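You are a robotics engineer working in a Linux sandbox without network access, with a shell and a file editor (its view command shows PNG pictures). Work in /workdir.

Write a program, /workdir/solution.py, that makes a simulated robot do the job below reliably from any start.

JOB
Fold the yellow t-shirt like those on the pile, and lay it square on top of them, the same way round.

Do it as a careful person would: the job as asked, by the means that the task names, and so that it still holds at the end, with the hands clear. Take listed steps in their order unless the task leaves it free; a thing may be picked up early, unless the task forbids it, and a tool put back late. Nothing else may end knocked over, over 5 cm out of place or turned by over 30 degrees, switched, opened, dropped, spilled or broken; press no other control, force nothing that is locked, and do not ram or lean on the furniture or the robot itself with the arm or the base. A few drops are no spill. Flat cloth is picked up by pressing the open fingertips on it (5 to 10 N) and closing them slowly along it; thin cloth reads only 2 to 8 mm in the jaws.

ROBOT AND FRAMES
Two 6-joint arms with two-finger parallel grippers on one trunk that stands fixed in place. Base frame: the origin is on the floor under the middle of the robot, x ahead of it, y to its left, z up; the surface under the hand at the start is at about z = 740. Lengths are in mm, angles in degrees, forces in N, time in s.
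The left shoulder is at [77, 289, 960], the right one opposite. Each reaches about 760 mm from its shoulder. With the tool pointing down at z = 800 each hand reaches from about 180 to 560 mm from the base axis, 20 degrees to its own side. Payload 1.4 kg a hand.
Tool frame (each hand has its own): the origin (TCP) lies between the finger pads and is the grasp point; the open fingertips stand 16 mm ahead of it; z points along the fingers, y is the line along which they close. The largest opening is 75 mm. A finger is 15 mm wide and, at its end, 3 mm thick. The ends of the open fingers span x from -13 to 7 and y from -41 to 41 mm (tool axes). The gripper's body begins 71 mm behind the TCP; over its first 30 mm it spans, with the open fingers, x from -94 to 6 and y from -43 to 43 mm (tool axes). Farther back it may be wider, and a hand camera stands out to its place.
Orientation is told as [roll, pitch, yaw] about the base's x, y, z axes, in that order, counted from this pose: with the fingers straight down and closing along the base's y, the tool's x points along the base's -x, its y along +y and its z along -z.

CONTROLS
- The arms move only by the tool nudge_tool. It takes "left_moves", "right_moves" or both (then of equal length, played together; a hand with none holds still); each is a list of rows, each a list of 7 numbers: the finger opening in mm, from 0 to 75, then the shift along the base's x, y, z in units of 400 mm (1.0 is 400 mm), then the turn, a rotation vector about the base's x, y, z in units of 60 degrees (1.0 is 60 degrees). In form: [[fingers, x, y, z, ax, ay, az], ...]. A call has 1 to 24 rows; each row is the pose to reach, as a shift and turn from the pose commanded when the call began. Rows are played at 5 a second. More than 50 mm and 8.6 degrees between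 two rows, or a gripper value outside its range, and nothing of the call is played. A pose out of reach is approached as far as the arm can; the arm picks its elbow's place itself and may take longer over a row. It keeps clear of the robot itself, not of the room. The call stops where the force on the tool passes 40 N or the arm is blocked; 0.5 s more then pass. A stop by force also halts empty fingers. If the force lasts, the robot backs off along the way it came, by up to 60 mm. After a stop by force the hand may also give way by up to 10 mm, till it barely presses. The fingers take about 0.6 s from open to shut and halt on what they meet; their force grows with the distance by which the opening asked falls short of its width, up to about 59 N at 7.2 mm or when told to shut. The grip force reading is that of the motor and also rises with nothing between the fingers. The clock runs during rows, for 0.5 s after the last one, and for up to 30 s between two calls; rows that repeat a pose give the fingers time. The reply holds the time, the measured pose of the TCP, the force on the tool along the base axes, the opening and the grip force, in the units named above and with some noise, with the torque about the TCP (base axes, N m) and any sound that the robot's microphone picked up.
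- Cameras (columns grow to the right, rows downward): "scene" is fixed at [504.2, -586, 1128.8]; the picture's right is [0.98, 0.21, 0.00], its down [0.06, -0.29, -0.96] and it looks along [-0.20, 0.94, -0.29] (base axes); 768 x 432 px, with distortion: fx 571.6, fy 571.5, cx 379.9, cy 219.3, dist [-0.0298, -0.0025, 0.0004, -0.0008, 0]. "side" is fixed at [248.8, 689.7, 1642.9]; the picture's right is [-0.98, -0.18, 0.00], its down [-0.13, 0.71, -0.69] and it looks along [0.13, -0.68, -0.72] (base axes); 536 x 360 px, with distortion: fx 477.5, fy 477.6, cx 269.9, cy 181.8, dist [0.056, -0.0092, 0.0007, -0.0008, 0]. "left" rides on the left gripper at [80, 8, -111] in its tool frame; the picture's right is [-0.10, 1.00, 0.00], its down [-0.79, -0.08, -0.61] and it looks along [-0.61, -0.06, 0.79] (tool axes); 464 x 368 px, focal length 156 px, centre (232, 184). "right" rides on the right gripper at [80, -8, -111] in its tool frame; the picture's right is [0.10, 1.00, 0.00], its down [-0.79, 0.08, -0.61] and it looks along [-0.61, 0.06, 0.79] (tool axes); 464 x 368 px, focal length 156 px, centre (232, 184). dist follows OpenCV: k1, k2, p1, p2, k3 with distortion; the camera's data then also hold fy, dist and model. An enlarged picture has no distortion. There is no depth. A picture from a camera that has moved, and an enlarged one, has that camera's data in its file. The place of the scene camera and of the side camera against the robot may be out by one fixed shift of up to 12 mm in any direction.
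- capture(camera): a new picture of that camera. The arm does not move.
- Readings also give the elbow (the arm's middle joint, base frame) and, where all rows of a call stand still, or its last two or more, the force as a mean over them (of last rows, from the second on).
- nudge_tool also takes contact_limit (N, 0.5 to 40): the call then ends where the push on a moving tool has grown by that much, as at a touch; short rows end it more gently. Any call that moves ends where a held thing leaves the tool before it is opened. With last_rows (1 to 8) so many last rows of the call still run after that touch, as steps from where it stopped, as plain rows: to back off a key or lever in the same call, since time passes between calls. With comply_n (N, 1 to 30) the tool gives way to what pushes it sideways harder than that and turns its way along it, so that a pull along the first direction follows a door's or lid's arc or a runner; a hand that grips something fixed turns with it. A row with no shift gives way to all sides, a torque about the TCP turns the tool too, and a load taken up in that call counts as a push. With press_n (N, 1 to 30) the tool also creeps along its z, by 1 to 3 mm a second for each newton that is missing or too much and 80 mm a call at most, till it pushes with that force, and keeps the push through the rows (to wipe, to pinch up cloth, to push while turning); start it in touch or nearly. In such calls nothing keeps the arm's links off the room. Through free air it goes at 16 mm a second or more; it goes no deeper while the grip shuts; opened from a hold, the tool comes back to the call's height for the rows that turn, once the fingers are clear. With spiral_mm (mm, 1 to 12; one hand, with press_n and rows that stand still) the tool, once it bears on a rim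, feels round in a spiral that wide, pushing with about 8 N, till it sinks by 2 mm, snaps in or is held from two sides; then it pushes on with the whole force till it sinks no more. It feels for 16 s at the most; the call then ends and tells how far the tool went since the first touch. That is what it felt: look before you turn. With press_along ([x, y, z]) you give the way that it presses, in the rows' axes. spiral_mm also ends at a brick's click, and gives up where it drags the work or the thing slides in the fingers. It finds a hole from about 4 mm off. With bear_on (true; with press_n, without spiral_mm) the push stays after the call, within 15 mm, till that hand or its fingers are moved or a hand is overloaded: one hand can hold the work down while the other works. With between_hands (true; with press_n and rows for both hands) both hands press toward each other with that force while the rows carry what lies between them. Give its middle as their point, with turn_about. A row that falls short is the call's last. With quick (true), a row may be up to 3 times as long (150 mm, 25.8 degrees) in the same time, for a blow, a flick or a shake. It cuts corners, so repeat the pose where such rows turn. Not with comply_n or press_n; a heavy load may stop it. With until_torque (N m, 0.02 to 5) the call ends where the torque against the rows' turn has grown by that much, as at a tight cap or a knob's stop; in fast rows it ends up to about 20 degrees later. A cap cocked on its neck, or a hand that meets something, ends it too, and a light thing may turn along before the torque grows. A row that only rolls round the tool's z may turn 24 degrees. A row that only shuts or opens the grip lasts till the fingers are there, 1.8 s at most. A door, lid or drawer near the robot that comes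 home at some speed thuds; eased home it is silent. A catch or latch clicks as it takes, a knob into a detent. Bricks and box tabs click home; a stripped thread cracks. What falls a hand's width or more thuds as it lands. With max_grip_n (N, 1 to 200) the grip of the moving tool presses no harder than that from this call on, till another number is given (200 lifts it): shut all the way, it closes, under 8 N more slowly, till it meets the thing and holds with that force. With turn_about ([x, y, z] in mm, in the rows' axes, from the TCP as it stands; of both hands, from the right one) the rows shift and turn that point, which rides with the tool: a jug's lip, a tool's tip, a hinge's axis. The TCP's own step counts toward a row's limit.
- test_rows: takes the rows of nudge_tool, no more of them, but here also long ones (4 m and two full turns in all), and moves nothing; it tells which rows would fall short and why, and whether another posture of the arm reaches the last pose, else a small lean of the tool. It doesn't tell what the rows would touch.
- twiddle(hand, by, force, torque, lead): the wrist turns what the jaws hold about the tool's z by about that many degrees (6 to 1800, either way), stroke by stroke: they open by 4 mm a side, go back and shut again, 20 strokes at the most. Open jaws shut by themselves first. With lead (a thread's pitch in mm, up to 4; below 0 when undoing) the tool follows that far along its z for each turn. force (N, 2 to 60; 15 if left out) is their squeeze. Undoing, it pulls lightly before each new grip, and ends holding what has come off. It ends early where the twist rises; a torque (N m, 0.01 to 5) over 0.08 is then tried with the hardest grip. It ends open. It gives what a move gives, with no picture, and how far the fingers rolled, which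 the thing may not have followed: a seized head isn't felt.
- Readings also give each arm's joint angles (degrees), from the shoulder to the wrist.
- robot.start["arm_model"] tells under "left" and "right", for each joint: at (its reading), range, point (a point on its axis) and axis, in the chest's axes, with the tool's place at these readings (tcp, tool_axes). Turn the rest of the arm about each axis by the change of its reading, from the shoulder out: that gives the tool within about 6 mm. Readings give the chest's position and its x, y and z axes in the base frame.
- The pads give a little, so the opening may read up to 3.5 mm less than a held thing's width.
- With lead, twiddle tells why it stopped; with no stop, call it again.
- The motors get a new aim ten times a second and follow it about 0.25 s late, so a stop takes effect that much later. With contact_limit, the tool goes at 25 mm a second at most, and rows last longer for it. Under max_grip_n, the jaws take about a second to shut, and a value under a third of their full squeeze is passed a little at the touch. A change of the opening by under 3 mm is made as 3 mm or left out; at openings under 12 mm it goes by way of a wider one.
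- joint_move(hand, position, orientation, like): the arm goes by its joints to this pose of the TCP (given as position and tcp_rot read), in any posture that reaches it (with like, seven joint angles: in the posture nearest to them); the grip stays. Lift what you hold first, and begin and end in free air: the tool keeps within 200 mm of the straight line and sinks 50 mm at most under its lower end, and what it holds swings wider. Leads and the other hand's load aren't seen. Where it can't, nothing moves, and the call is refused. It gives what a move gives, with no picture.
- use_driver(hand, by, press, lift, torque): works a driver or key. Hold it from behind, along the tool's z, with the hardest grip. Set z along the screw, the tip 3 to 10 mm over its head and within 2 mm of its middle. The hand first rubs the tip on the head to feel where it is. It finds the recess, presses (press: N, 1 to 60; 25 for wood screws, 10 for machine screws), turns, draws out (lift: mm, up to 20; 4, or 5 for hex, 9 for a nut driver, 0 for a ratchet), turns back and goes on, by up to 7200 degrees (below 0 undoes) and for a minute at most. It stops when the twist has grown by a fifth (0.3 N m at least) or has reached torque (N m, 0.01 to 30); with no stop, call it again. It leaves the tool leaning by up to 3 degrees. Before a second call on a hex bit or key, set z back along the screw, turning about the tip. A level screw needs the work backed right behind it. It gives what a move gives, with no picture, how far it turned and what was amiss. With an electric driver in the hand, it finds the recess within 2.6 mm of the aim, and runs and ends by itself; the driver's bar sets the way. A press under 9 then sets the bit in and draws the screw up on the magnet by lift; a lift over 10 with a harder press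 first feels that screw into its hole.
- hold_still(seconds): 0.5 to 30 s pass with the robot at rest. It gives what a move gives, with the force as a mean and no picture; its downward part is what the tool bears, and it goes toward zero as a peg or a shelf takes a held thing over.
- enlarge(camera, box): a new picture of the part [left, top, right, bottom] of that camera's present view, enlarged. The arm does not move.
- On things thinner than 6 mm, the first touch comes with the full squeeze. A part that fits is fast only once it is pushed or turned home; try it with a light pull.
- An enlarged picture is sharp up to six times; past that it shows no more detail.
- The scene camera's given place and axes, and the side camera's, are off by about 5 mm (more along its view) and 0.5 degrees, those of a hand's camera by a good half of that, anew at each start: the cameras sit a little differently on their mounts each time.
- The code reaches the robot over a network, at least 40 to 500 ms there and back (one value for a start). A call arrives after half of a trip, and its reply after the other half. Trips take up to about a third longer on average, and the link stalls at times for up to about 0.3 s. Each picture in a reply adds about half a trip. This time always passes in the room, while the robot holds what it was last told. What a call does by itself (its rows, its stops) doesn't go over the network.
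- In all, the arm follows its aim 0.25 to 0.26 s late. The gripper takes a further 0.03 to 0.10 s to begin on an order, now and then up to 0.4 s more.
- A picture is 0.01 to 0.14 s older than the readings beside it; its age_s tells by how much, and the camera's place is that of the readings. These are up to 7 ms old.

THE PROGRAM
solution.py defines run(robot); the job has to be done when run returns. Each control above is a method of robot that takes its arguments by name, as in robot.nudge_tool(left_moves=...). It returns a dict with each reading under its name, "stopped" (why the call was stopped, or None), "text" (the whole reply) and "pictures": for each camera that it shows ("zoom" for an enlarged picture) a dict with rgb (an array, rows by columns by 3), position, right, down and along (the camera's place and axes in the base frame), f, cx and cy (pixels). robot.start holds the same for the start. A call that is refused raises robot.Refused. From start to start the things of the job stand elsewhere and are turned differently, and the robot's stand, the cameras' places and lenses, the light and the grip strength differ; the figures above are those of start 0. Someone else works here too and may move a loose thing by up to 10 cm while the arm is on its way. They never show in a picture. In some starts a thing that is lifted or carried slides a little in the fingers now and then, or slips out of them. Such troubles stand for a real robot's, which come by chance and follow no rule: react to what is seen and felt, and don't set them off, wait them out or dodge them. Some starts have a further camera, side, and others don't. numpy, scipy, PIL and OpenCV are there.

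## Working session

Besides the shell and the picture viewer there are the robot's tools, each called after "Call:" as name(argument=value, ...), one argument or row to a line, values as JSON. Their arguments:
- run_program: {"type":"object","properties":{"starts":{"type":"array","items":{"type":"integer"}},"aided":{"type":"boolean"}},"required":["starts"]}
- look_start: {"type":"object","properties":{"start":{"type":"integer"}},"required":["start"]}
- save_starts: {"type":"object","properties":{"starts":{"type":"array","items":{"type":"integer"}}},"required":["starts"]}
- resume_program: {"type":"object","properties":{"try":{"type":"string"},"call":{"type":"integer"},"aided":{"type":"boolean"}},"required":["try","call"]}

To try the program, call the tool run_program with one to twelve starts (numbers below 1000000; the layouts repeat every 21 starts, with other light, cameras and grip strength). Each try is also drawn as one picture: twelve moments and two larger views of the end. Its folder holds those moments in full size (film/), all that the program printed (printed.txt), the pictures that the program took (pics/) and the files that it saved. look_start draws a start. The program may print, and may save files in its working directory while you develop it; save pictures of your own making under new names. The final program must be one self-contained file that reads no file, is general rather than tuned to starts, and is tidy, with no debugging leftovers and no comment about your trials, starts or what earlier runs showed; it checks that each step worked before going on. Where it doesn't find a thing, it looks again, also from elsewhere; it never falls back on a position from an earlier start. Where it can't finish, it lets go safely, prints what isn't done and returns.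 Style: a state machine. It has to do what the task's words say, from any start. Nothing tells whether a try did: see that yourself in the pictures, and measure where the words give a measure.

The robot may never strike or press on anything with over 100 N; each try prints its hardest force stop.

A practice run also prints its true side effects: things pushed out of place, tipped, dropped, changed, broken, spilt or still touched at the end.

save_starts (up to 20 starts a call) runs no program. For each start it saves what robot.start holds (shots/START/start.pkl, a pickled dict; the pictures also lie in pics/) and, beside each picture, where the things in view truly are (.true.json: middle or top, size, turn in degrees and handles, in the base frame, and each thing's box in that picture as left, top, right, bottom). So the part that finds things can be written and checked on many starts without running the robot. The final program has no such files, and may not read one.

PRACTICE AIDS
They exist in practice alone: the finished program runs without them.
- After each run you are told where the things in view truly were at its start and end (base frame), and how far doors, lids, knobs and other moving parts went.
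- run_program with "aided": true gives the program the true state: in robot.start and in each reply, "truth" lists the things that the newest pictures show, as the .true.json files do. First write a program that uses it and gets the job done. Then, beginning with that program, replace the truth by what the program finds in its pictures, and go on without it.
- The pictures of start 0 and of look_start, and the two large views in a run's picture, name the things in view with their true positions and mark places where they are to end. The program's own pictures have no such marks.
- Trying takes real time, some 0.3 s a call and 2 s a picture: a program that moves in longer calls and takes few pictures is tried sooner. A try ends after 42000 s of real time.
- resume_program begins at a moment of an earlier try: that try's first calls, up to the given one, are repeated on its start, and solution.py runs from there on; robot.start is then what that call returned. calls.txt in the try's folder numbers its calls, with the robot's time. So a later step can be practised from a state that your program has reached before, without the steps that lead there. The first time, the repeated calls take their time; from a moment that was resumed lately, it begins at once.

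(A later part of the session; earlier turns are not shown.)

View /workdir/dev/t.png

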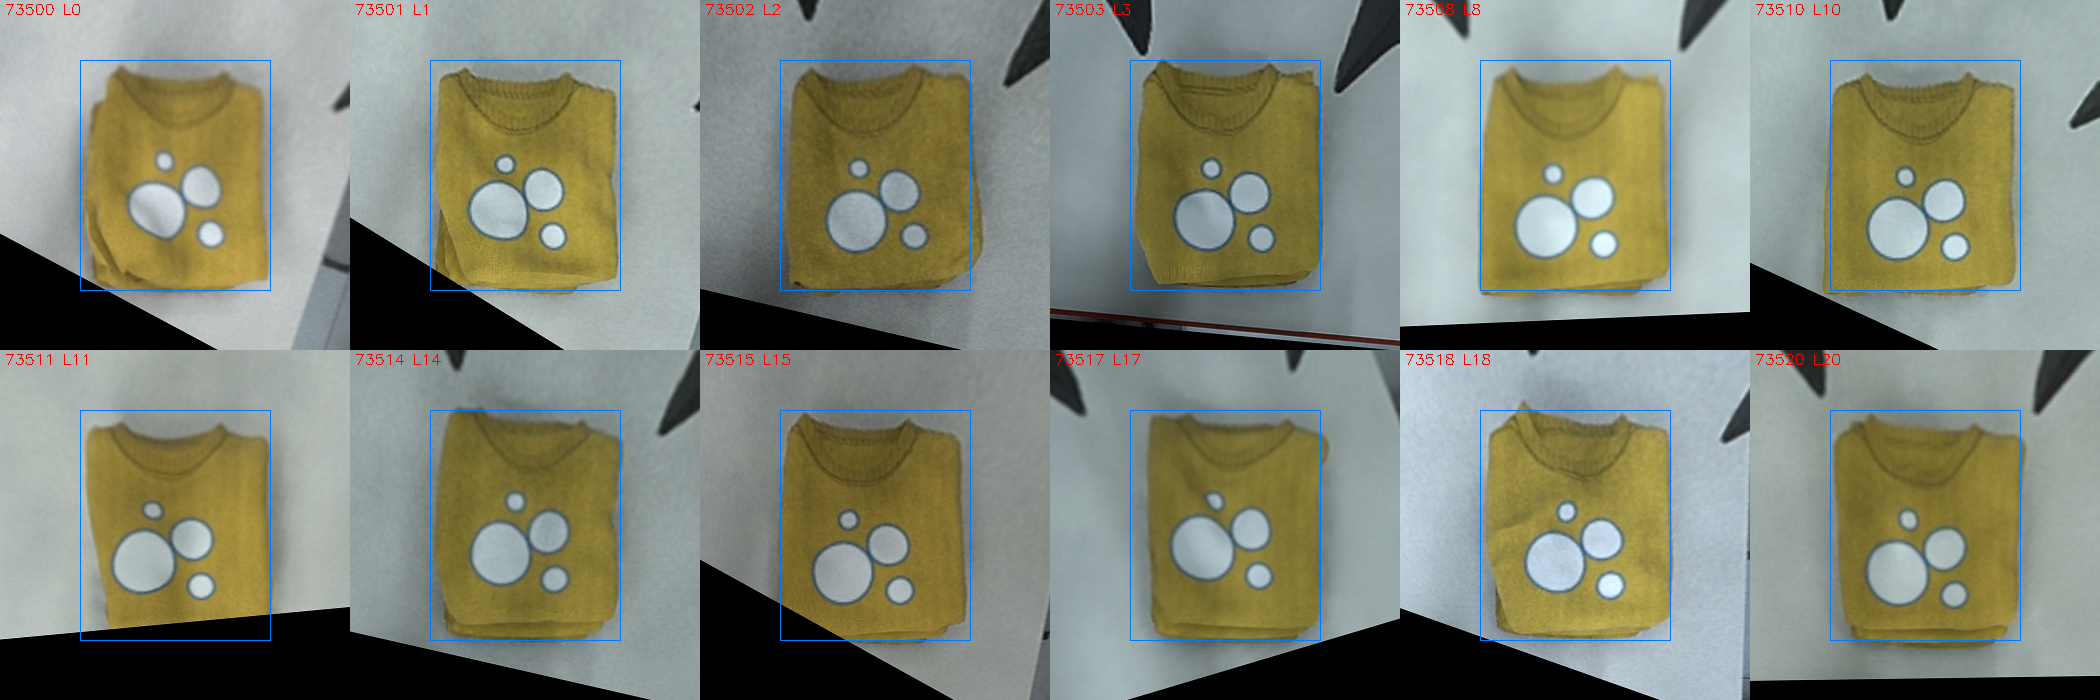

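```bash
cd /workdir; python3 - <<'E'
import cv2,glob,numpy as np
T=[]
for d in sorted(glob.glob('/workdir/runs/062_*')):
    f=sorted(glob.glob(d+'/film/*.png'))[-1]; im=cv2.imread(f)
    b,g,r=[im[...,i].astype(int) for i in range(3)]; m=((np.minimum(r,1.2*g)-b)>0.42*im.max(-1)+6)&(g>0.62*r)
    m=cv2.morphologyEx(m.astype(np.uint8),cv2.MORPH_OPEN,np.ones((3,3))); n,l,s,c=cv2.connectedComponentsWithStats(m); k=1+s[1:,4].argmax(); x,y,w,h=s[k,:4]
    R=int(w*0.62); o=cv2.getRectSubPix(im,(2*R,int(1.4*R)),(x+w/2,y+h/2)); o=cv2.resize(o,(480,336),interpolation=cv2.INTER_CUBIC); cv2.putText(o,d[-5:]+f' {w}px',(4,16),0,0.6,(0,0,255)); T.append(o)
cv2.imwrite('/workdir/dev/t.png',np.vstack([np.hstack(T[i:i+4]) for i in range(0,12,4)]))
E
```

```text
(no output)
```

View /workdir/dev/t.png

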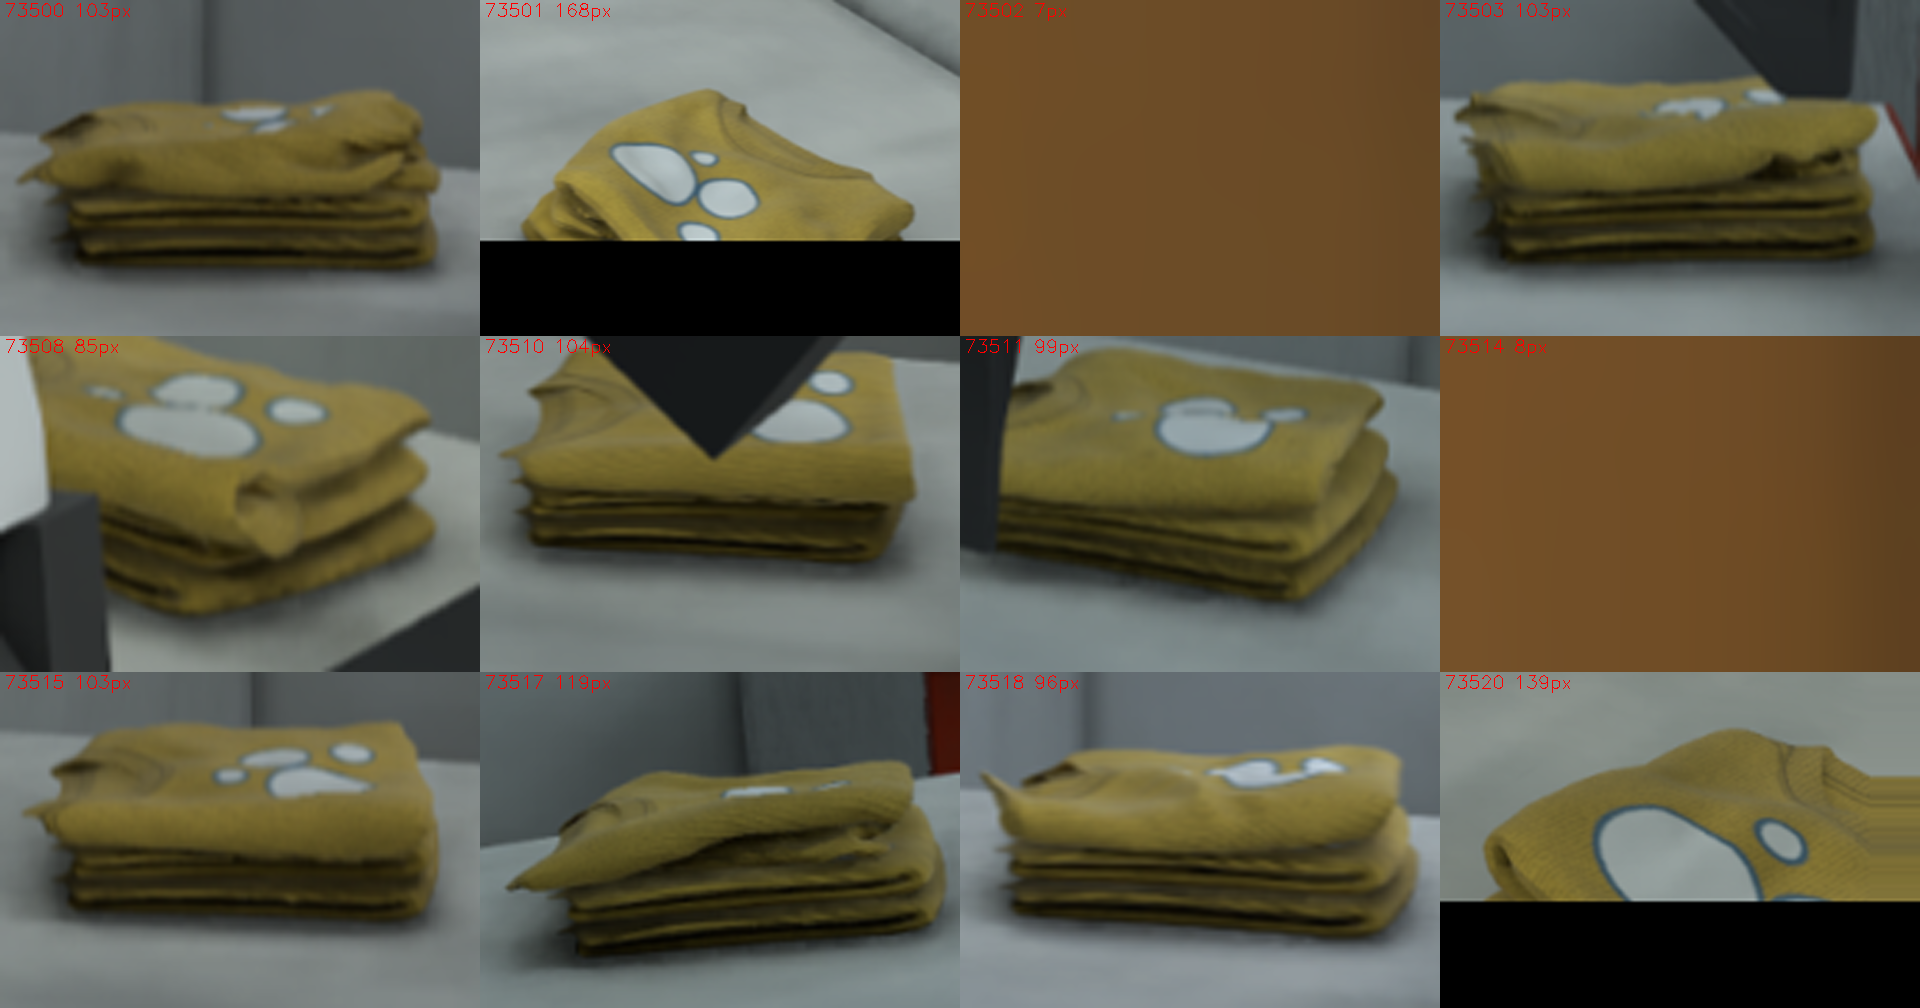

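```bash
cd /workdir && ls dev/v62 && cmp solution.py dev/v62/solution.py && echo SAME; wc -l solution.py; grep -nE "truth|open\(|pickle|imwrite|\.save|debug|run 0|start [0-9]" solution.py; python3 -m pyflakes solution.py 2>/dev/null; ls; cat dev/truth_062.txt 2>/dev/null || ls dev | grep truth
```

```text
core.py
job.py
plan.py
see.py
solution.py
SAME
1100 solution.py
__pycache__
dev
pics
runs
shots
solution.py
start0
73500 436 -404 794 550 -364 447 -401 -72 446 -397 -73
73501 461 -450 794 570 -406 470 -447 -73 474 -442 -81
73502 348 -354 791 458 -317 356 -350 -80 358 -342 -83
73503 350 -323 793 458 -304 356 -328 -84 359 -323 -86
73508 434 -325 791 548 -320 446 -330 -91 446 -338 -98
73510 424 -432 791 536 -414 437 -435 -81 439 -429 -86
73511 536 -235 794 641 -211 540 -234 -84 543 -234 -86
73514 431 -392 794 543 -391 429 -393 -86 431 -388 -89
73515 473 -466 792 583 -430 479 -469 -78 482 -459 -82
73517 459 -368 794 563 -411 458 -363 -111 457 -356 -114
73518 394 -440 794 509 -431 400 -442 -88 400 -438 -90
73520 437 -376 794 537 -388 436 -379 -98 435 -382 -100
```

```bash
cd /workdir && sed -n 1,420p solution.py
```

```text
"""Folds the yellow t-shirt like those on the pile and lays it square on top of them.

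Both hands lift the open shirt by its middle and lay it down halved, print up. The pile is drawn to where both hands
reach it. The halved shirt is lifted by one side, laid on the pile in thirds and patted smooth. Last, the pile is pushed
back to where it stood. Lengths are in mm, angles in degrees and forces in N, all in the base frame.
"""
from collections import Counter
from contextlib import suppress
from dataclasses import dataclass, replace
from itertools import chain, islice, permutations, takewhile

import cv2
import numpy as np
from scipy import ndimage
from scipy.linalg import block_diag
from scipy.spatial.transform import Rotation

HANDS = ("left", "right")
TABLE = 740.0
UP = np.array([0.0, 0.0, 1.0])
SIDE = {"left": 1, "right": -1}


# ---------------------------------------------------------------- geometry

def axes(heading):
    """Unit vectors along a heading and to its left."""
    c, s = np.cos(np.radians(heading)), np.sin(np.radians(heading))
    return np.array([c, s]), np.array([-s, c])


def heading_of(d):
    return float(np.degrees(np.arctan2(d[1], d[0])))


def wrap(angle):
    return (angle + 180.0) % 360.0 - 180.0


def above(xy, height):
    return np.array([xy[0], xy[1], TABLE + height])


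def from_rpy(rpy):
    return Rotation.from_euler("xyz", rpy, degrees=True).as_matrix() @ np.diag([-1.0, 1.0, -1.0])


def facing(yaw, forward=0.0):
    """Tool pointing down, turned by yaw, with the fingers leaning forward."""
    return from_rpy([0.0, -forward, yaw])


def leaned(rot, toward, angle):
    """The tool tilted so that its fingers lean toward a level direction."""
    axis = np.cross(-UP, [toward[0], toward[1], 0.0]) / np.hypot(toward[0], toward[1])
    return Rotation.from_rotvec(axis * angle, degrees=True).as_matrix() @ rot


def turn_between(a, b):
    return Rotation.from_matrix(b @ a.T).as_rotvec(degrees=True)


def blend(a, b, t):
    return Rotation.from_rotvec(turn_between(a, b) * t, degrees=True).as_matrix() @ a


@dataclass(frozen=True)
class Frame:
    """A place and a heading on the table."""
    origin: np.ndarray
    heading: float

    def at(self, ahead, left):
        u, v = axes(self.heading)
        return self.origin + np.multiply.outer(ahead, u) + np.multiply.outer(left, v)

    def local(self, xy):
        return (np.asarray(xy)[..., :2] - self.origin) @ np.array(axes(self.heading)).T

    def shifted(self, ahead=0.0, left=0.0):
        return Frame(self.at(ahead, left), self.heading)

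    def toward(self, other, t):
        return Frame(self.origin + (other.origin - self.origin) * t,
                     self.heading + wrap(other.heading - self.heading) * t)

    def near(self, other, distance, angle):
        return np.linalg.norm(other.origin - self.origin) < distance and abs(wrap(other.heading - self.heading)) < angle


# -------------------------------------------------------------- kinematics

SHOULDER = {"left": np.array([60.0, 300.0, 960.0]), "right": np.array([60.0, -300.0, 960.0])}
UPPER_ARM, FOREARM, WRIST, ELBOW_OFFSET = 264.0, 252.2, 74.0, 13.75
TIP_AHEAD = 16.0
ROLL_LIMIT = 118.0
LEAST_BEND = 32.0  # a straighter elbow turns friction into large force readings
WRIST_TO_TIP = np.array([44.0, 0.0, 166.3 + TIP_AHEAD])
JOINT_LAG = np.array([0.35, 1.3, 1.05, 1.0, 0.87, 0.9])           # degrees, from friction
JOINT_STIFFNESS = np.array([80.0, 80.0, 60.0, 12.0, 12.0, 12.0])  # N m / rad
JOINT_SAG = np.array([0.0, 0.19, 0.27, 0.0, 0.0, 1.8])            # degrees for each mm a degree lowers the hand
HAND_WEIGHT_AT = np.array([-35.0, 0.0, -125.0])
CROSSBAR = np.array([[-80.0, -430.0, 805.0], [162.0, 430.0, 862.0]])
TOOL_BALLS = np.array(
    [[0, 25, -16, 12], [0, -25, -16, 12], [88, 0, -137, 22], [45, 0, -136, 12],
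     [-44, 0, -146, 34], [-44, 0, -186, 34], [-25, 22, -66, 20], [-25, -22, -66, 20]]
    + [[x, y, -102, 19] for x in (-78, -44, -10) for y in (-27, 27)], float)


def slope(azimuth, elevation):
    a, e = np.radians([azimuth, elevation])
    return np.array([np.cos(a) * np.cos(e), np.sin(a) * np.cos(e), np.sin(e)])


def joints_for(hand, tip, rot):
    """Joint angles that put the fingertips there; a pose too far off overstretches the elbow."""
    wrist = tip - rot @ WRIST_TO_TIP - SHOULDER[hand]
    azimuth, z = heading_of(wrist), rot[:, 2]
    out = slope(azimuth, 0)
    sway = np.degrees(np.arcsin(np.clip(z @ slope(azimuth + 90, 0), -1, 1)))
    down = heading_of([z @ out, -z[2]])
    r, h = (wrist - WRIST * slope(azimuth, -down)) @ np.array([out, UP]).T - [20.0, 0.0]
    cos_bend = (r * r + h * h - UPPER_ARM ** 2 - FOREARM ** 2) / (2 * UPPER_ARM * FOREARM)
    bend = np.arccos(np.clip(cos_bend, -1, 1)) - 2 * max(cos_bend - 1, 0)
    shoulder = 90 - heading_of([r, h]) - heading_of([UPPER_ARM + FOREARM * np.cos(bend), FOREARM * np.sin(bend)])
    elbow = np.degrees(bend) + ELBOW_OFFSET
    front = slope(azimuth, 90 - down)
    roll = heading_of([-rot[:, 0] @ front, -rot[:, 0] @ np.cross(front, z)])
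    return np.array([azimuth, shoulder, elbow, down + 90 - shoulder - elbow, sway, roll])


def links(hand, q):
    """Elbow, end of the forearm, wrist, fingertips and the tool's axes at these joint angles."""
    down = q[1] + q[2] + q[3] - 90
    elbow = SHOULDER[hand] + 20 * slope(q[0], 0) + UPPER_ARM * slope(q[0], 90 - q[1])
    fore = elbow + FOREARM * slope(q[0], 90 - q[1] - q[2] + ELBOW_OFFSET)
    wrist = fore + WRIST * slope(q[0], -down)
    sway, roll = np.radians(q[4:])
    front = slope(q[0], 90 - down)
    z = slope(q[0], -down) * np.cos(sway) + slope(q[0] + 90, 0) * np.sin(sway)
    x = -front * np.cos(roll) - np.cross(front, z) * np.sin(roll)
    rot = np.column_stack([x, np.cross(z, x), z])
    return elbow, fore, wrist, wrist + rot @ WRIST_TO_TIP, rot


def joint_margins(hand, tip, rot):
    """Degrees left to each joint limit and to a stretched elbow."""
    q = joints_for(hand, tip, rot)
    return np.array([118 - q[1], q[1] + 88, q[2] - ELBOW_OFFSET - LEAST_BEND, 175 - q[2],
                     88 - abs(q[3]), 88 - abs(q[4]), ROLL_LIMIT - abs(q[5])])


def joint_room(hand, tip, rot):
    return joint_margins(hand, tip, rot).min()


def body_balls(hand, tip, rot):
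    """Balls (x, y, z, radius) that cover the hand and the forearm."""
    q = joints_for(hand, tip, rot)
    elbow, fore, wrist = links(hand, q)[:3]
    arm = [wrist + 45 * slope(q[0], 180 - q[1] - q[2] - q[3]), (wrist + fore) / 2]
    arm += [elbow + (fore - elbow) * t for t in np.linspace(0, 1, 5)]
    return np.vstack([np.column_stack([tip + TOOL_BALLS[:, :3] @ rot.T, TOOL_BALLS[:, 3]]),
                      np.column_stack([arm, [36, 36, 55, 52, 45, 38, 36]])])


def crossbar_gap(balls):
    outside = np.maximum(np.maximum(CROSSBAR[0] - balls[:, :3], balls[:, :3] - CROSSBAR[1]), 0)
    return (np.linalg.norm(outside, axis=1) - balls[:, 3]).min()


def arms_gap(a, b):
    return (np.linalg.norm(a[:, None, :3] - b[None, :, :3], axis=2) - a[:, None, 3] - b[None, :, 3]).min()


def in_reach(hand, tip, rot, room=5.0):
    """The orientation, rolled back and leaned away from the shoulder as little as it takes to reach the place."""
    limit = ROLL_LIMIT - room - 1
    for angle in range(0, 72, 2):
        tilted = leaned(rot, tip - SHOULDER[hand], angle)
        for _ in range(3):
            roll = joints_for(hand, tip, tilted)[5]
            if abs(roll) <= limit:
                break
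            tilted = tilted @ Rotation.from_euler("z", roll - np.clip(roll, -limit, limit), degrees=True).as_matrix()
        if joint_room(hand, tip, tilted) >= room:
            return tilted
    return rot


def joint_effects(hand, q, point=np.zeros(3)):
    """Turn and shift of a point on the tool (tool axes, from the fingertips) for a degree at each joint."""
    (tip, rot), *moved = (links(hand, q + step)[3:] for step in 0.01 * np.eye(7, 6, -1))
    return np.array([np.r_[turn_between(rot, r), t - tip + (r - rot) @ point] for t, r in moved]).T / 0.01


def give_for(hand, q, force):
    """Joint offsets that make the soft arm put this force on the fingertips."""
    return np.degrees(np.degrees(force @ joint_effects(hand, q)[3:]) / 1000 / JOINT_STIFFNESS)


def reading_error(hand, tip, rot, point=np.zeros(3)):
    """Turn and shift of a point on the tool from where it is read: for each joint's offset, and by the arm's weight."""
    q, true_at = joints_for(hand, tip, rot), joints_for(hand, above([400, SIDE[hand] * 300], 60), facing(0))
    effects, zeroed = joint_effects(hand, q, point), joint_effects(hand, true_at) * (np.arange(6) > 2)[:, None]
    load = joint_effects(hand, true_at, HAND_WEIGHT_AT)[5] - joint_effects(hand, q, HAND_WEIGHT_AT)[5]
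    return effects - zeroed, effects @ (JOINT_SAG * load)


# -------------------------------------------------------------------- arms

@dataclass(frozen=True)
class Pose:
    """Where the fingertips are to be, their opening and their push on what lies below."""
    tip: np.ndarray
    rot: np.ndarray
    gap: float
    push: float = 0.0

    def toward(self, other, t):
        return Pose(self.tip + (other.tip - self.tip) * t, blend(self.rot, other.rot, t),
                    self.gap + (other.gap - self.gap) * t, self.push + (other.push - self.push) * t)

    def same_as(self, other):
        return np.allclose(self.tip, other.tip, atol=1) and np.allclose(self.rot, other.rot, atol=0.01)


class Halted(Exception):
    """A move did not run to its end."""


class Arms:
    """Plays paths of fingertip poses, leading each joint by what friction holds it back."""

    def __init__(self, robot):
        self.robot, self.reading = robot, robot.start
        self.pose, self.sent, self.lead = {}, {}, {}
        self.offsets = {hand: np.zeros(6) for hand in HANDS}
        for hand in HANDS:
            self.adopt(hand, min(self.opening(hand), 75.0))

    def read(self, hand, gap=0.0):
        rot = from_rpy(self.reading[hand + "_tcp_rot"])
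        return Pose(np.array(self.reading[hand + "_position"]) + TIP_AHEAD * rot[:, 2], rot, gap)

    def corrected(self, hand, pose, sign=1):
        """The true pose for a reading; with sign -1, the reading for a true pose."""
        effects, sag = reading_error(hand, pose.tip, pose.rot)
        turn, shift = np.split(sign * (effects @ self.offsets[hand] + sag), 2)
        return replace(pose, tip=pose.tip + shift, rot=Rotation.from_rotvec(turn, degrees=True).as_matrix() @ pose.rot)

    def tip(self, hand):
        return self.corrected(hand, self.read(hand)).tip

    def opening(self, hand):
        return self.reading[hand + "_finger_gap"]

    def adopt(self, hand, gap):
        self.sent[hand] = self.read(hand, gap)
        self.pose[hand] = self.corrected(hand, self.sent[hand])
        self.lead[hand] = np.zeros(6)

    def change(self, hand, shift=(0, 0, 0), **fields):
        return replace(self.pose[hand], **{"tip": self.pose[hand].tip + shift, **fields})

    def move(self, paths, step=40.0, turn=6.5, hold=0):
        """paths: for each hand a pose or a list of poses; the hands pass them together."""
        paths = {h: p if isinstance(p, list) else [p] for h, p in paths.items()}
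        rows = []
        for goals in zip(*paths.values()):
            legs = {h: (self.pose[h], goal) for h, goal in zip(paths, goals)}
            count = self.row_count(legs, step, turn)
            for k in range(1, count + 1):
                aims = {h: self.aim(h, a.toward(b, k / count)) for h, (a, b) in legs.items()}
                jumps = {h: ((rows[-1] if rows else self.sent)[h], aims[h]) for h in aims}
                parts = self.row_count(jumps, 49.0, 8.5)
                rows += [{h: a.toward(b, j / parts) for h, (a, b) in jumps.items()} for j in range(1, parts + 1)]
        rows += rows[-1:] * hold
        for first in range(0, len(rows), 24):
            self.play(rows[first:first + 24])

    @staticmethod
    def row_count(legs, step, turn):
        return int(max(1, *(np.ceil(max(np.linalg.norm(tcp(b) - tcp(a)) / step,
                                        np.linalg.norm(turn_between(a.rot, b.rot)) / turn))
                            for a, b in legs.values())))

    def aim(self, hand, pose):
        """The command that brings the hand to this pose from the one before."""
        readings = (self.corrected(hand, p, -1) for p in (self.pose[hand], pose))
        before, q = (joints_for(hand, p.tip, in_reach(hand, p.tip, p.rot, 1.5)) for p in readings)
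        self.lead[hand] = np.clip(self.lead[hand] + (q - before) / 0.25, -1, 1)
        self.pose[hand] = pose
        q = q + self.lead[hand] * JOINT_LAG + give_for(hand, q, -pose.push * UP)
        q[2] = max(q[2], ELBOW_OFFSET + 14)
        return Pose(*links(hand, q)[3:], pose.gap)

    def play(self, rows):
        moves = {h + "_moves": [[float(x) for x in (row[h].gap, *(tcp(row[h]) - tcp(self.sent[h])) / 400,
                                                    *turn_between(self.sent[h].rot, row[h].rot) / 60)]
                                for row in rows] for h in rows[0]}
        self.reading = self.robot.nudge_tool(**moves)
        self.sent.update(rows[-1])
        if self.reading["stopped"] or "out of reach" in self.reading["text"]:
            for hand in rows[0]:
                self.adopt(hand, rows[-1][hand].gap)
            raise Halted(self.reading["stopped"] or "a pose was out of reach")


def tcp(pose):
    return pose.tip - TIP_AHEAD * pose.rot[:, 2]


# ------------------------------------------------------------------ shapes

class Pattern:
    """A flat shape's outline and printed dots in its own frame (ahead = toward the collar)."""

    def __init__(self, name, half_outline, dots, height, enough, fit_to=("outline", "dots"), firm=(np.inf, np.inf)):
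        self.name, self.enough, self.fit_to = name, enough, fit_to
        half = np.array(half_outline, float)
        self.outline = np.vstack([half, half[::-1] * [1, -1]])
        self.dots, self.height, self.firm = np.array(dots, float), height, firm
        self.radius = np.linalg.norm(half, axis=1).max()

    def to_outline(self, points):
        """Distance to the outline, negative inside."""
        sides = np.roll(self.outline, -1, 0) - self.outline
        rel = points[:, None] - self.outline
        along = np.clip((rel * sides).sum(-1) / np.maximum((sides * sides).sum(-1), 1e-9), 0, 1)
        distance = np.linalg.norm(rel - along[..., None] * sides, axis=-1).min(1)
        spans = (rel[..., 1] > 0) != (rel[..., 1] > sides[:, 1])
        ahead = (rel[..., 0] * sides[:, 1] - rel[..., 1] * sides[:, 0]) * sides[:, 1] < 0
        return np.where((spans & ahead).sum(1) % 2, -distance, distance)

    def to_dots(self, points):
        return (np.linalg.norm(points[:, None] - self.dots[:, :2], axis=-1) - self.dots[:, 2]).min(1)

    def distance(self, points):
        """Distance to the yellow part, negative inside."""
        distances = {"outline": self.to_outline(points), "dots": -self.to_dots(points)}
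        return np.max([distances[part] for part in self.fit_to], axis=0)

    def expected(self, points):
        """+1 where the shape is yellow, below 0 on its dots and just outside it."""
        outside = self.to_outline(points)
        dots = self.to_dots(points)
        return np.where(dots < 0, -4.0, np.where(outside < 0, 1.0 + 2 * (dots < 12), -1.0 * (outside < 30)))

    def covers(self, frame, places):
        """Which of a grid of places lie under or right beside the shape."""
        return self.to_outline(frame.local(places).reshape(-1, 2)).reshape(places.shape[:-1]) < 12

    def keeps_shape(self, points):
        """Which points lie in the part that does not crumple."""
        return np.all(np.abs(points) < self.firm, axis=1)


FOLD_AT = 222.0
SHIRT_EDGE = np.array([[0, 166.3], [262, 165.3], [247, 203.7], [336, 260], [391, 165.7], [432, 64.6],
                       [442, 55.6], [431.5, 31], [428.3, 0]])
SHIRT_DOTS = np.array([[279.7, 24.2, 33.3], [305.7, -23.6, 23.7], [258.4, -32.8, 15.0], [331.6, 15.4, 11.7]])
HALF_LENGTH = (442 - FOLD_AT) / 2
HALVED_EDGE = np.vstack([[FOLD_AT, 166], [262, 166], [300, 215], [345, 215], SHIRT_EDGE[4:]])
PILE_HALF = np.array([114.5, 94.5])
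PILE_EDGE = [[-116, 0], [-113, 70], [-101, 88], [84, 91], [95, 61], [105, 51], [97, 27], [94, 0]]
STACK_EDGE = [[-115, 0], [-115, 70], [-108, 92], [88, 92], [100, 61], [109, 52], [102, 27], [99, 0]]
FLAT = Pattern("shirt", SHIRT_EDGE - [FOLD_AT, 0], SHIRT_DOTS - [FOLD_AT, 0, 0], 3.0, 0.8)
HALVED = Pattern("halved shirt", HALVED_EDGE - [FOLD_AT + HALF_LENGTH, 0], SHIRT_DOTS - [FOLD_AT + HALF_LENGTH, 0, 0],
                 12.0, 0.5, firm=[150, 115])
PILE = Pattern("pile", PILE_EDGE, SHIRT_DOTS - [332.5, -1.5, 0], 33.0, 0.8)
STACK = Pattern("pile", STACK_EDGE, HALVED.dots, 55.0, 0.35, fit_to=["outline"])
PRINT = Pattern("print", STACK_EDGE, HALVED.dots, 66.0, 0.5, fit_to=["dots"])


# ------------------------------------------------------------------ vision

class View:
    """A hand camera's picture, sorted into yellow cloth, the robot's dark parts and the rest."""

    def __init__(self, hand, picture, pose):
        self.hand, self.position = hand, np.array(picture["position"], float)
        joints, self.sag = reading_error(hand, pose.tip, pose.rot, (self.position - pose.tip) @ pose.rot)
        self.effects = np.hstack([joints, block_diag(pose.rot, pose.rot)])
        self.axes = np.column_stack([picture["right"], picture["down"], picture["along"]])
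        self.focal, self.centre = picture["f"], np.array([picture["cx"], picture["cy"]]) - 0.5
        rgb = cv2.GaussianBlur(np.asarray(picture["rgb"], np.float32), (0, 0), 0.7)
        red, green, blue = np.moveaxis(rgb, -1, 0)
        tint, light = np.minimum(red, 1.2 * green) - blue, rgb.max(-1)
        core = ndimage.binary_opening((tint > 0.42 * light + 6) & (green > 0.62 * red))
        high, low = ndimage.maximum_filter(tint * core, 7), np.minimum(ndimage.minimum_filter(tint, 7), 0)
        self.tint = (tint - low) / np.maximum(high - low, 1) * ndimage.binary_dilation(core, iterations=3)
        self.yellow = core | (self.tint > 0.5)
        usual = np.median(light[core]) if core.any() else 120.0
        self.dark = ndimage.binary_dilation((light < 0.45 * usual) & ~self.yellow, iterations=2)
        self.edges, self.outward = self.border()

    def camera(self, error):
        """Place and axes of the camera, given its turn and shift from the reading."""
        turn, shift = np.split(error + self.sag, 2)
        return self.position + shift, Rotation.from_rotvec(turn, degrees=True).as_matrix() @ self.axes

    def ground(self, camera, pixels, height):
        position, turn = camera
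        rays = np.column_stack([(pixels - self.centre) / self.focal, np.ones(len(pixels))]) @ turn.T
        return position[:2] + rays[:, :2] * (TABLE + height - position[2]) / np.minimum(rays[:, 2:], -0.05)

    def evidence(self, camera, xy, height):
        """For a grid of places: +1 where the picture shows yellow, -1 where it does not, 0 where it cannot tell."""
        position, turn = camera
        local = (np.dstack([xy, np.full(xy.shape[:2], TABLE + height)]) - position) @ turn
        pixels = np.clip(self.centre + self.focal * local[..., :2] / np.maximum(local[..., 2:], 1e-3), -9, 9999)
        picture = np.where(self.yellow, 1, np.where(self.dark, 0, -1)).astype(np.float32)
        return cv2.remap(picture, pixels.astype(np.float32), None, cv2.INTER_LINEAR)

    def border(self):
        """Pixels, to a fraction, where the cloth ends on something other than the robot, and the way out of it."""
        points, slopes = [], [ndimage.gaussian_filter(self.tint, 1.0, order) for order in ((0, 1), (1, 0))]
        for down, right in ((1, 0), (0, 1)):
            rows, cols = np.nonzero(np.diff(self.yellow, axis=right))
```

Call:
run_program(
  starts=[84004,84005,84006,84007,84009,84012,84013,84016,84019],
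  aided=false,
)

```text
start 84004: the program ran to its end; ended at 224 s after 87 calls; force stops 0; side effects: none; picture: runs/063_start84004/film.png
truly, at the start (base frame, mm): yellow t-shirt middle [501.0, 123.0, 742.0], its own corners (two of the hem, then the upper outer ends) [[298.0, 324.0, 742.0], [246.0, -5.0, 742.0], [575.0, -144.0, 743.0], [654.0, 354.0, 743.0]], the middle of its top edge [701.0, 91.0, 742.0], 100% lying open; folded yellow t-shirt middle [365.0, -300.0, 771.0], turned -57.0 degrees; folded yellow t-shirt middle [360.0, -301.0, 750.0], turned -59.0 degrees
truly, at the end (base frame, mm): yellow t-shirt middle [353.0, -293.0, 793.0], its own corners (two of the hem, then the upper outer ends) [[420.0, -259.0, 783.0], [439.0, -307.0, 787.0], [357.0, -240.0, 791.0], [389.0, -316.0, 783.0]], the middle of its top edge [456.0, -245.0, 783.0], 28% lying open; folded yellow t-shirt middle [362.0, -294.0, 771.0], turned -61.0 degrees; folded yellow t-shirt middle [370.0, -292.0, 750.0], turned -66.0 degrees

start 84005: the program ran to its end; ended at 247 s after 85 calls; force stops 0; side effects: none; picture: runs/063_start84005/film.png
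truly, at the start (base frame, mm): yellow t-shirt middle [492.0, 46.0, 742.0], its own corners (two of the hem, then the upper outer ends) [[278.0, 235.0, 742.0], [245.0, -96.0, 742.0], [581.0, -216.0, 743.0], [631.0, 286.0, 743.0]], the middle of its top edge [694.0, 26.0, 742.0], 100% lying open
truly, at the end (base frame, mm): yellow t-shirt middle [534.0, -349.0, 791.0], its own corners (two of the hem, then the upper outer ends) [[597.0, -392.0, 783.0], [608.0, -447.0, 783.0], [580.0, -345.0, 790.0], [495.0, -370.0, 783.0]], the middle of its top edge [643.0, -391.0, 784.0], 30% lying open; folded yellow t-shirt middle [550.0, -361.0, 771.0], turned -118.0 degrees; folded yellow t-shirt middle [548.0, -353.0, 750.0], turned -119.0 degrees

start 84006: the program ran to its end; ended at 240 s after 80 calls; force stops 1, the hardest at 40 N; side effects: none; picture: runs/063_start84006/film.png
truly, at the start (base frame, mm): yellow t-shirt middle [480.0, 128.0, 742.0], its own corners (two of the hem, then the upper outer ends) [[249.0, 295.0, 742.0], [248.0, -38.0, 742.0], [594.0, -125.0, 743.0], [595.0, 380.0, 743.0]], the middle of its top edge [683.0, 127.0, 742.0], 100% lying open; folded yellow t-shirt middle [318.0, -354.0, 771.0], turned -73.0 degrees; folded yellow t-shirt middle [316.0, -347.0, 750.0], turned -75.0 degrees
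truly, at the end (base frame, mm): yellow t-shirt middle [331.0, -347.0, 795.0], its own corners (two of the hem, then the upper outer ends) [[387.0, -379.0, 783.0], [411.0, -372.0, 786.0], [371.0, -301.0, 790.0], [338.0, -403.0, 783.0]], the middle of its top edge [455.0, -337.0, 783.0], 28% lying open; folded yellow t-shirt middle [346.0, -345.0, 771.0], turned -89.0 degrees; folded yellow t-shirt middle [345.0, -344.0, 750.0], turned -91.0 degrees

start 84007: the program ran to its end; ended at 195 s after 73 calls; force stops 0; side effects: none; picture: runs/063_start84007/film.png
truly, at the start (base frame, mm): yellow t-shirt middle [473.0, 79.0, 742.0], its own corners (two of the hem, then the upper outer ends) [[238.0, 240.0, 742.0], [245.0, -93.0, 742.0], [593.0, -171.0, 743.0], [582.0, 334.0, 743.0]], the middle of its top edge [676.0, 83.0, 742.0], 100% lying open; folded yellow t-shirt middle [430.0, -318.0, 771.0], turned -117.0 degrees; folded yellow t-shirt middle [428.0, -309.0, 750.0], turned -120.0 degrees
truly, at the end (base frame, mm): yellow t-shirt middle [433.0, -311.0, 793.0], its own corners (two of the hem, then the upper outer ends) [[494.0, -369.0, 783.0], [462.0, -376.0, 790.0], [482.0, -294.0, 791.0], [416.0, -359.0, 783.0]], the middle of its top edge [532.0, -361.0, 786.0], 28% lying open; folded yellow t-shirt middle [431.0, -312.0, 771.0], turned -117.0 degrees; folded yellow t-shirt middle [430.0, -304.0, 750.0], turned -119.0 degrees

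start 84009: the program ran to its end; ended at 245 s after 87 calls; force stops 0; side effects: none; picture: runs/063_start84009/film.png
truly, at the start (base frame, mm): yellow t-shirt middle [472.0, 26.0, 742.0], its own corners (two of the hem, then the upper outer ends) [[209.0, 136.0, 742.0], [284.0, -188.0, 742.0], [641.0, -193.0, 743.0], [527.0, 298.0, 743.0]], the middle of its top edge [670.0, 72.0, 742.0], 100% lying open; folded yellow t-shirt middle [426.0, -308.0, 771.0], turned -86.0 degrees; folded yellow t-shirt middle [427.0, -303.0, 750.0], turned -89.0 degrees
truly, at the end (base frame, mm): yellow t-shirt middle [415.0, -301.0, 793.0], its own corners (two of the hem, then the upper outer ends) [[495.0, -325.0, 783.0], [505.0, -350.0, 783.0], [430.0, -272.0, 800.0], [416.0, -340.0, 783.0]], the middle of its top edge [531.0, -317.0, 783.0], 28% lying open; folded yellow t-shirt middle [424.0, -307.0, 771.0], turned -102.0 degrees; folded yellow t-shirt middle [423.0, -308.0, 750.0], turned -104.0 degrees

start 84012: the program ran to its end; ended at 217 s after 79 calls; force stops 0; side effects: none; picture: runs/063_start84012/film.png
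truly, at the start (base frame, mm): yellow t-shirt middle [485.0, 157.0, 742.0], its own corners (two of the hem, then the upper outer ends) [[276.0, 351.0, 742.0], [235.0, 20.0, 742.0], [568.0, -107.0, 743.0], [630.0, 393.0, 743.0]], the middle of its top edge [686.0, 132.0, 742.0], 100% lying open; folded yellow t-shirt middle [452.0, -314.0, 771.0], turned -116.0 degrees; folded yellow t-shirt middle [451.0, -305.0, 750.0], turned -118.0 degrees
truly, at the end (base frame, mm): yellow t-shirt middle [450.0, -305.0, 794.0], its own corners (two of the hem, then the upper outer ends) [[508.0, -362.0, 783.0], [522.0, -388.0, 784.0], [493.0, -278.0, 798.0], [433.0, -344.0, 783.0]], the middle of its top edge [548.0, -364.0, 788.0], 27% lying open; folded yellow t-shirt middle [451.0, -311.0, 771.0], turned -120.0 degrees; folded yellow t-shirt middle [450.0, -304.0, 750.0], turned -122.0 degrees

start 84013: the program ran to its end; ended at 216 s after 71 calls; force stops 0; side effects: none; picture: runs/063_start84013/film.png
truly, at the start (base frame, mm): yellow t-shirt middle [541.0, -59.0, 742.0], its own corners (two of the hem, then the upper outer ends) [[301.0, 95.0, 742.0], [319.0, -238.0, 742.0], [670.0, -304.0, 743.0], [642.0, 199.0, 743.0]], the middle of its top edge [744.0, -48.0, 742.0], 100% lying open; folded yellow t-shirt middle [385.0, -458.0, 771.0], turned -117.0 degrees; folded yellow t-shirt middle [383.0, -449.0, 750.0], turned -120.0 degrees
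truly, at the end (base frame, mm): yellow t-shirt middle [382.0, -439.0, 793.0], its own corners (two of the hem, then the upper outer ends) [[458.0, -489.0, 783.0], [446.0, -510.0, 783.0], [433.0, -413.0, 791.0], [368.0, -488.0, 782.0]], the middle of its top edge [478.0, -494.0, 791.0], 27% lying open; folded yellow t-shirt middle [384.0, -443.0, 771.0], turned -120.0 degrees; folded yellow t-shirt middle [383.0, -435.0, 750.0], turned -123.0 degrees

start 84016: the program ran to its end; ended at 193 s after 71 calls; force stops 0; side effects: none; picture: runs/063_start84016/film.png
truly, at the start (base frame, mm): yellow t-shirt middle [471.0, 116.0, 742.0], its own corners (two of the hem, then the upper outer ends) [[214.0, 239.0, 742.0], [272.0, -88.0, 742.0], [628.0, -112.0, 743.0], [540.0, 384.0, 743.0]], the middle of its top edge [671.0, 151.0, 742.0], 100% lying open; folded yellow t-shirt middle [344.0, -319.0, 771.0], turned -120.0 degrees; folded yellow t-shirt middle [342.0, -310.0, 750.0], turned -122.0 degrees
truly, at the end (base frame, mm): yellow t-shirt middle [329.0, -299.0, 792.0], its own corners (two of the hem, then the upper outer ends) [[387.0, -354.0, 783.0], [392.0, -398.0, 783.0], [377.0, -301.0, 791.0], [292.0, -346.0, 783.0]], the middle of its top edge [431.0, -355.0, 783.0], 28% lying open; folded yellow t-shirt middle [336.0, -305.0, 771.0], turned -122.0 degrees; folded yellow t-shirt middle [337.0, -298.0, 750.0], turned -125.0 degrees

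start 84019: the program ran to its end; ended at 253 s after 86 calls; force stops 0; side effects: none; picture: runs/063_start84019/film.png
truly, at the start (base frame, mm): yellow t-shirt middle [463.0, 18.0, 742.0], its own corners (two of the hem, then the upper outer ends) [[201.0, 131.0, 742.0], [273.0, -194.0, 742.0], [630.0, -203.0, 743.0], [520.0, 289.0, 743.0]], the middle of its top edge [661.0, 62.0, 742.0], 100% lying open; folded yellow t-shirt middle [474.0, -481.0, 771.0], turned -77.0 degrees; folded yellow t-shirt middle [473.0, -472.0, 750.0], turned -79.0 degrees
truly, at the end (base frame, mm): yellow t-shirt middle [468.0, -459.0, 792.0], its own corners (two of the hem, then the upper outer ends) [[545.0, -464.0, 783.0], [580.0, -473.0, 783.0], [506.0, -418.0, 791.0], [482.0, -512.0, 783.0]], the middle of its top edge [581.0, -439.0, 784.0], 28% lying open; folded yellow t-shirt middle [485.0, -456.0, 771.0], turned -83.0 degrees; folded yellow t-shirt middle [488.0, -454.0, 750.0], turned -85.0 degrees
```

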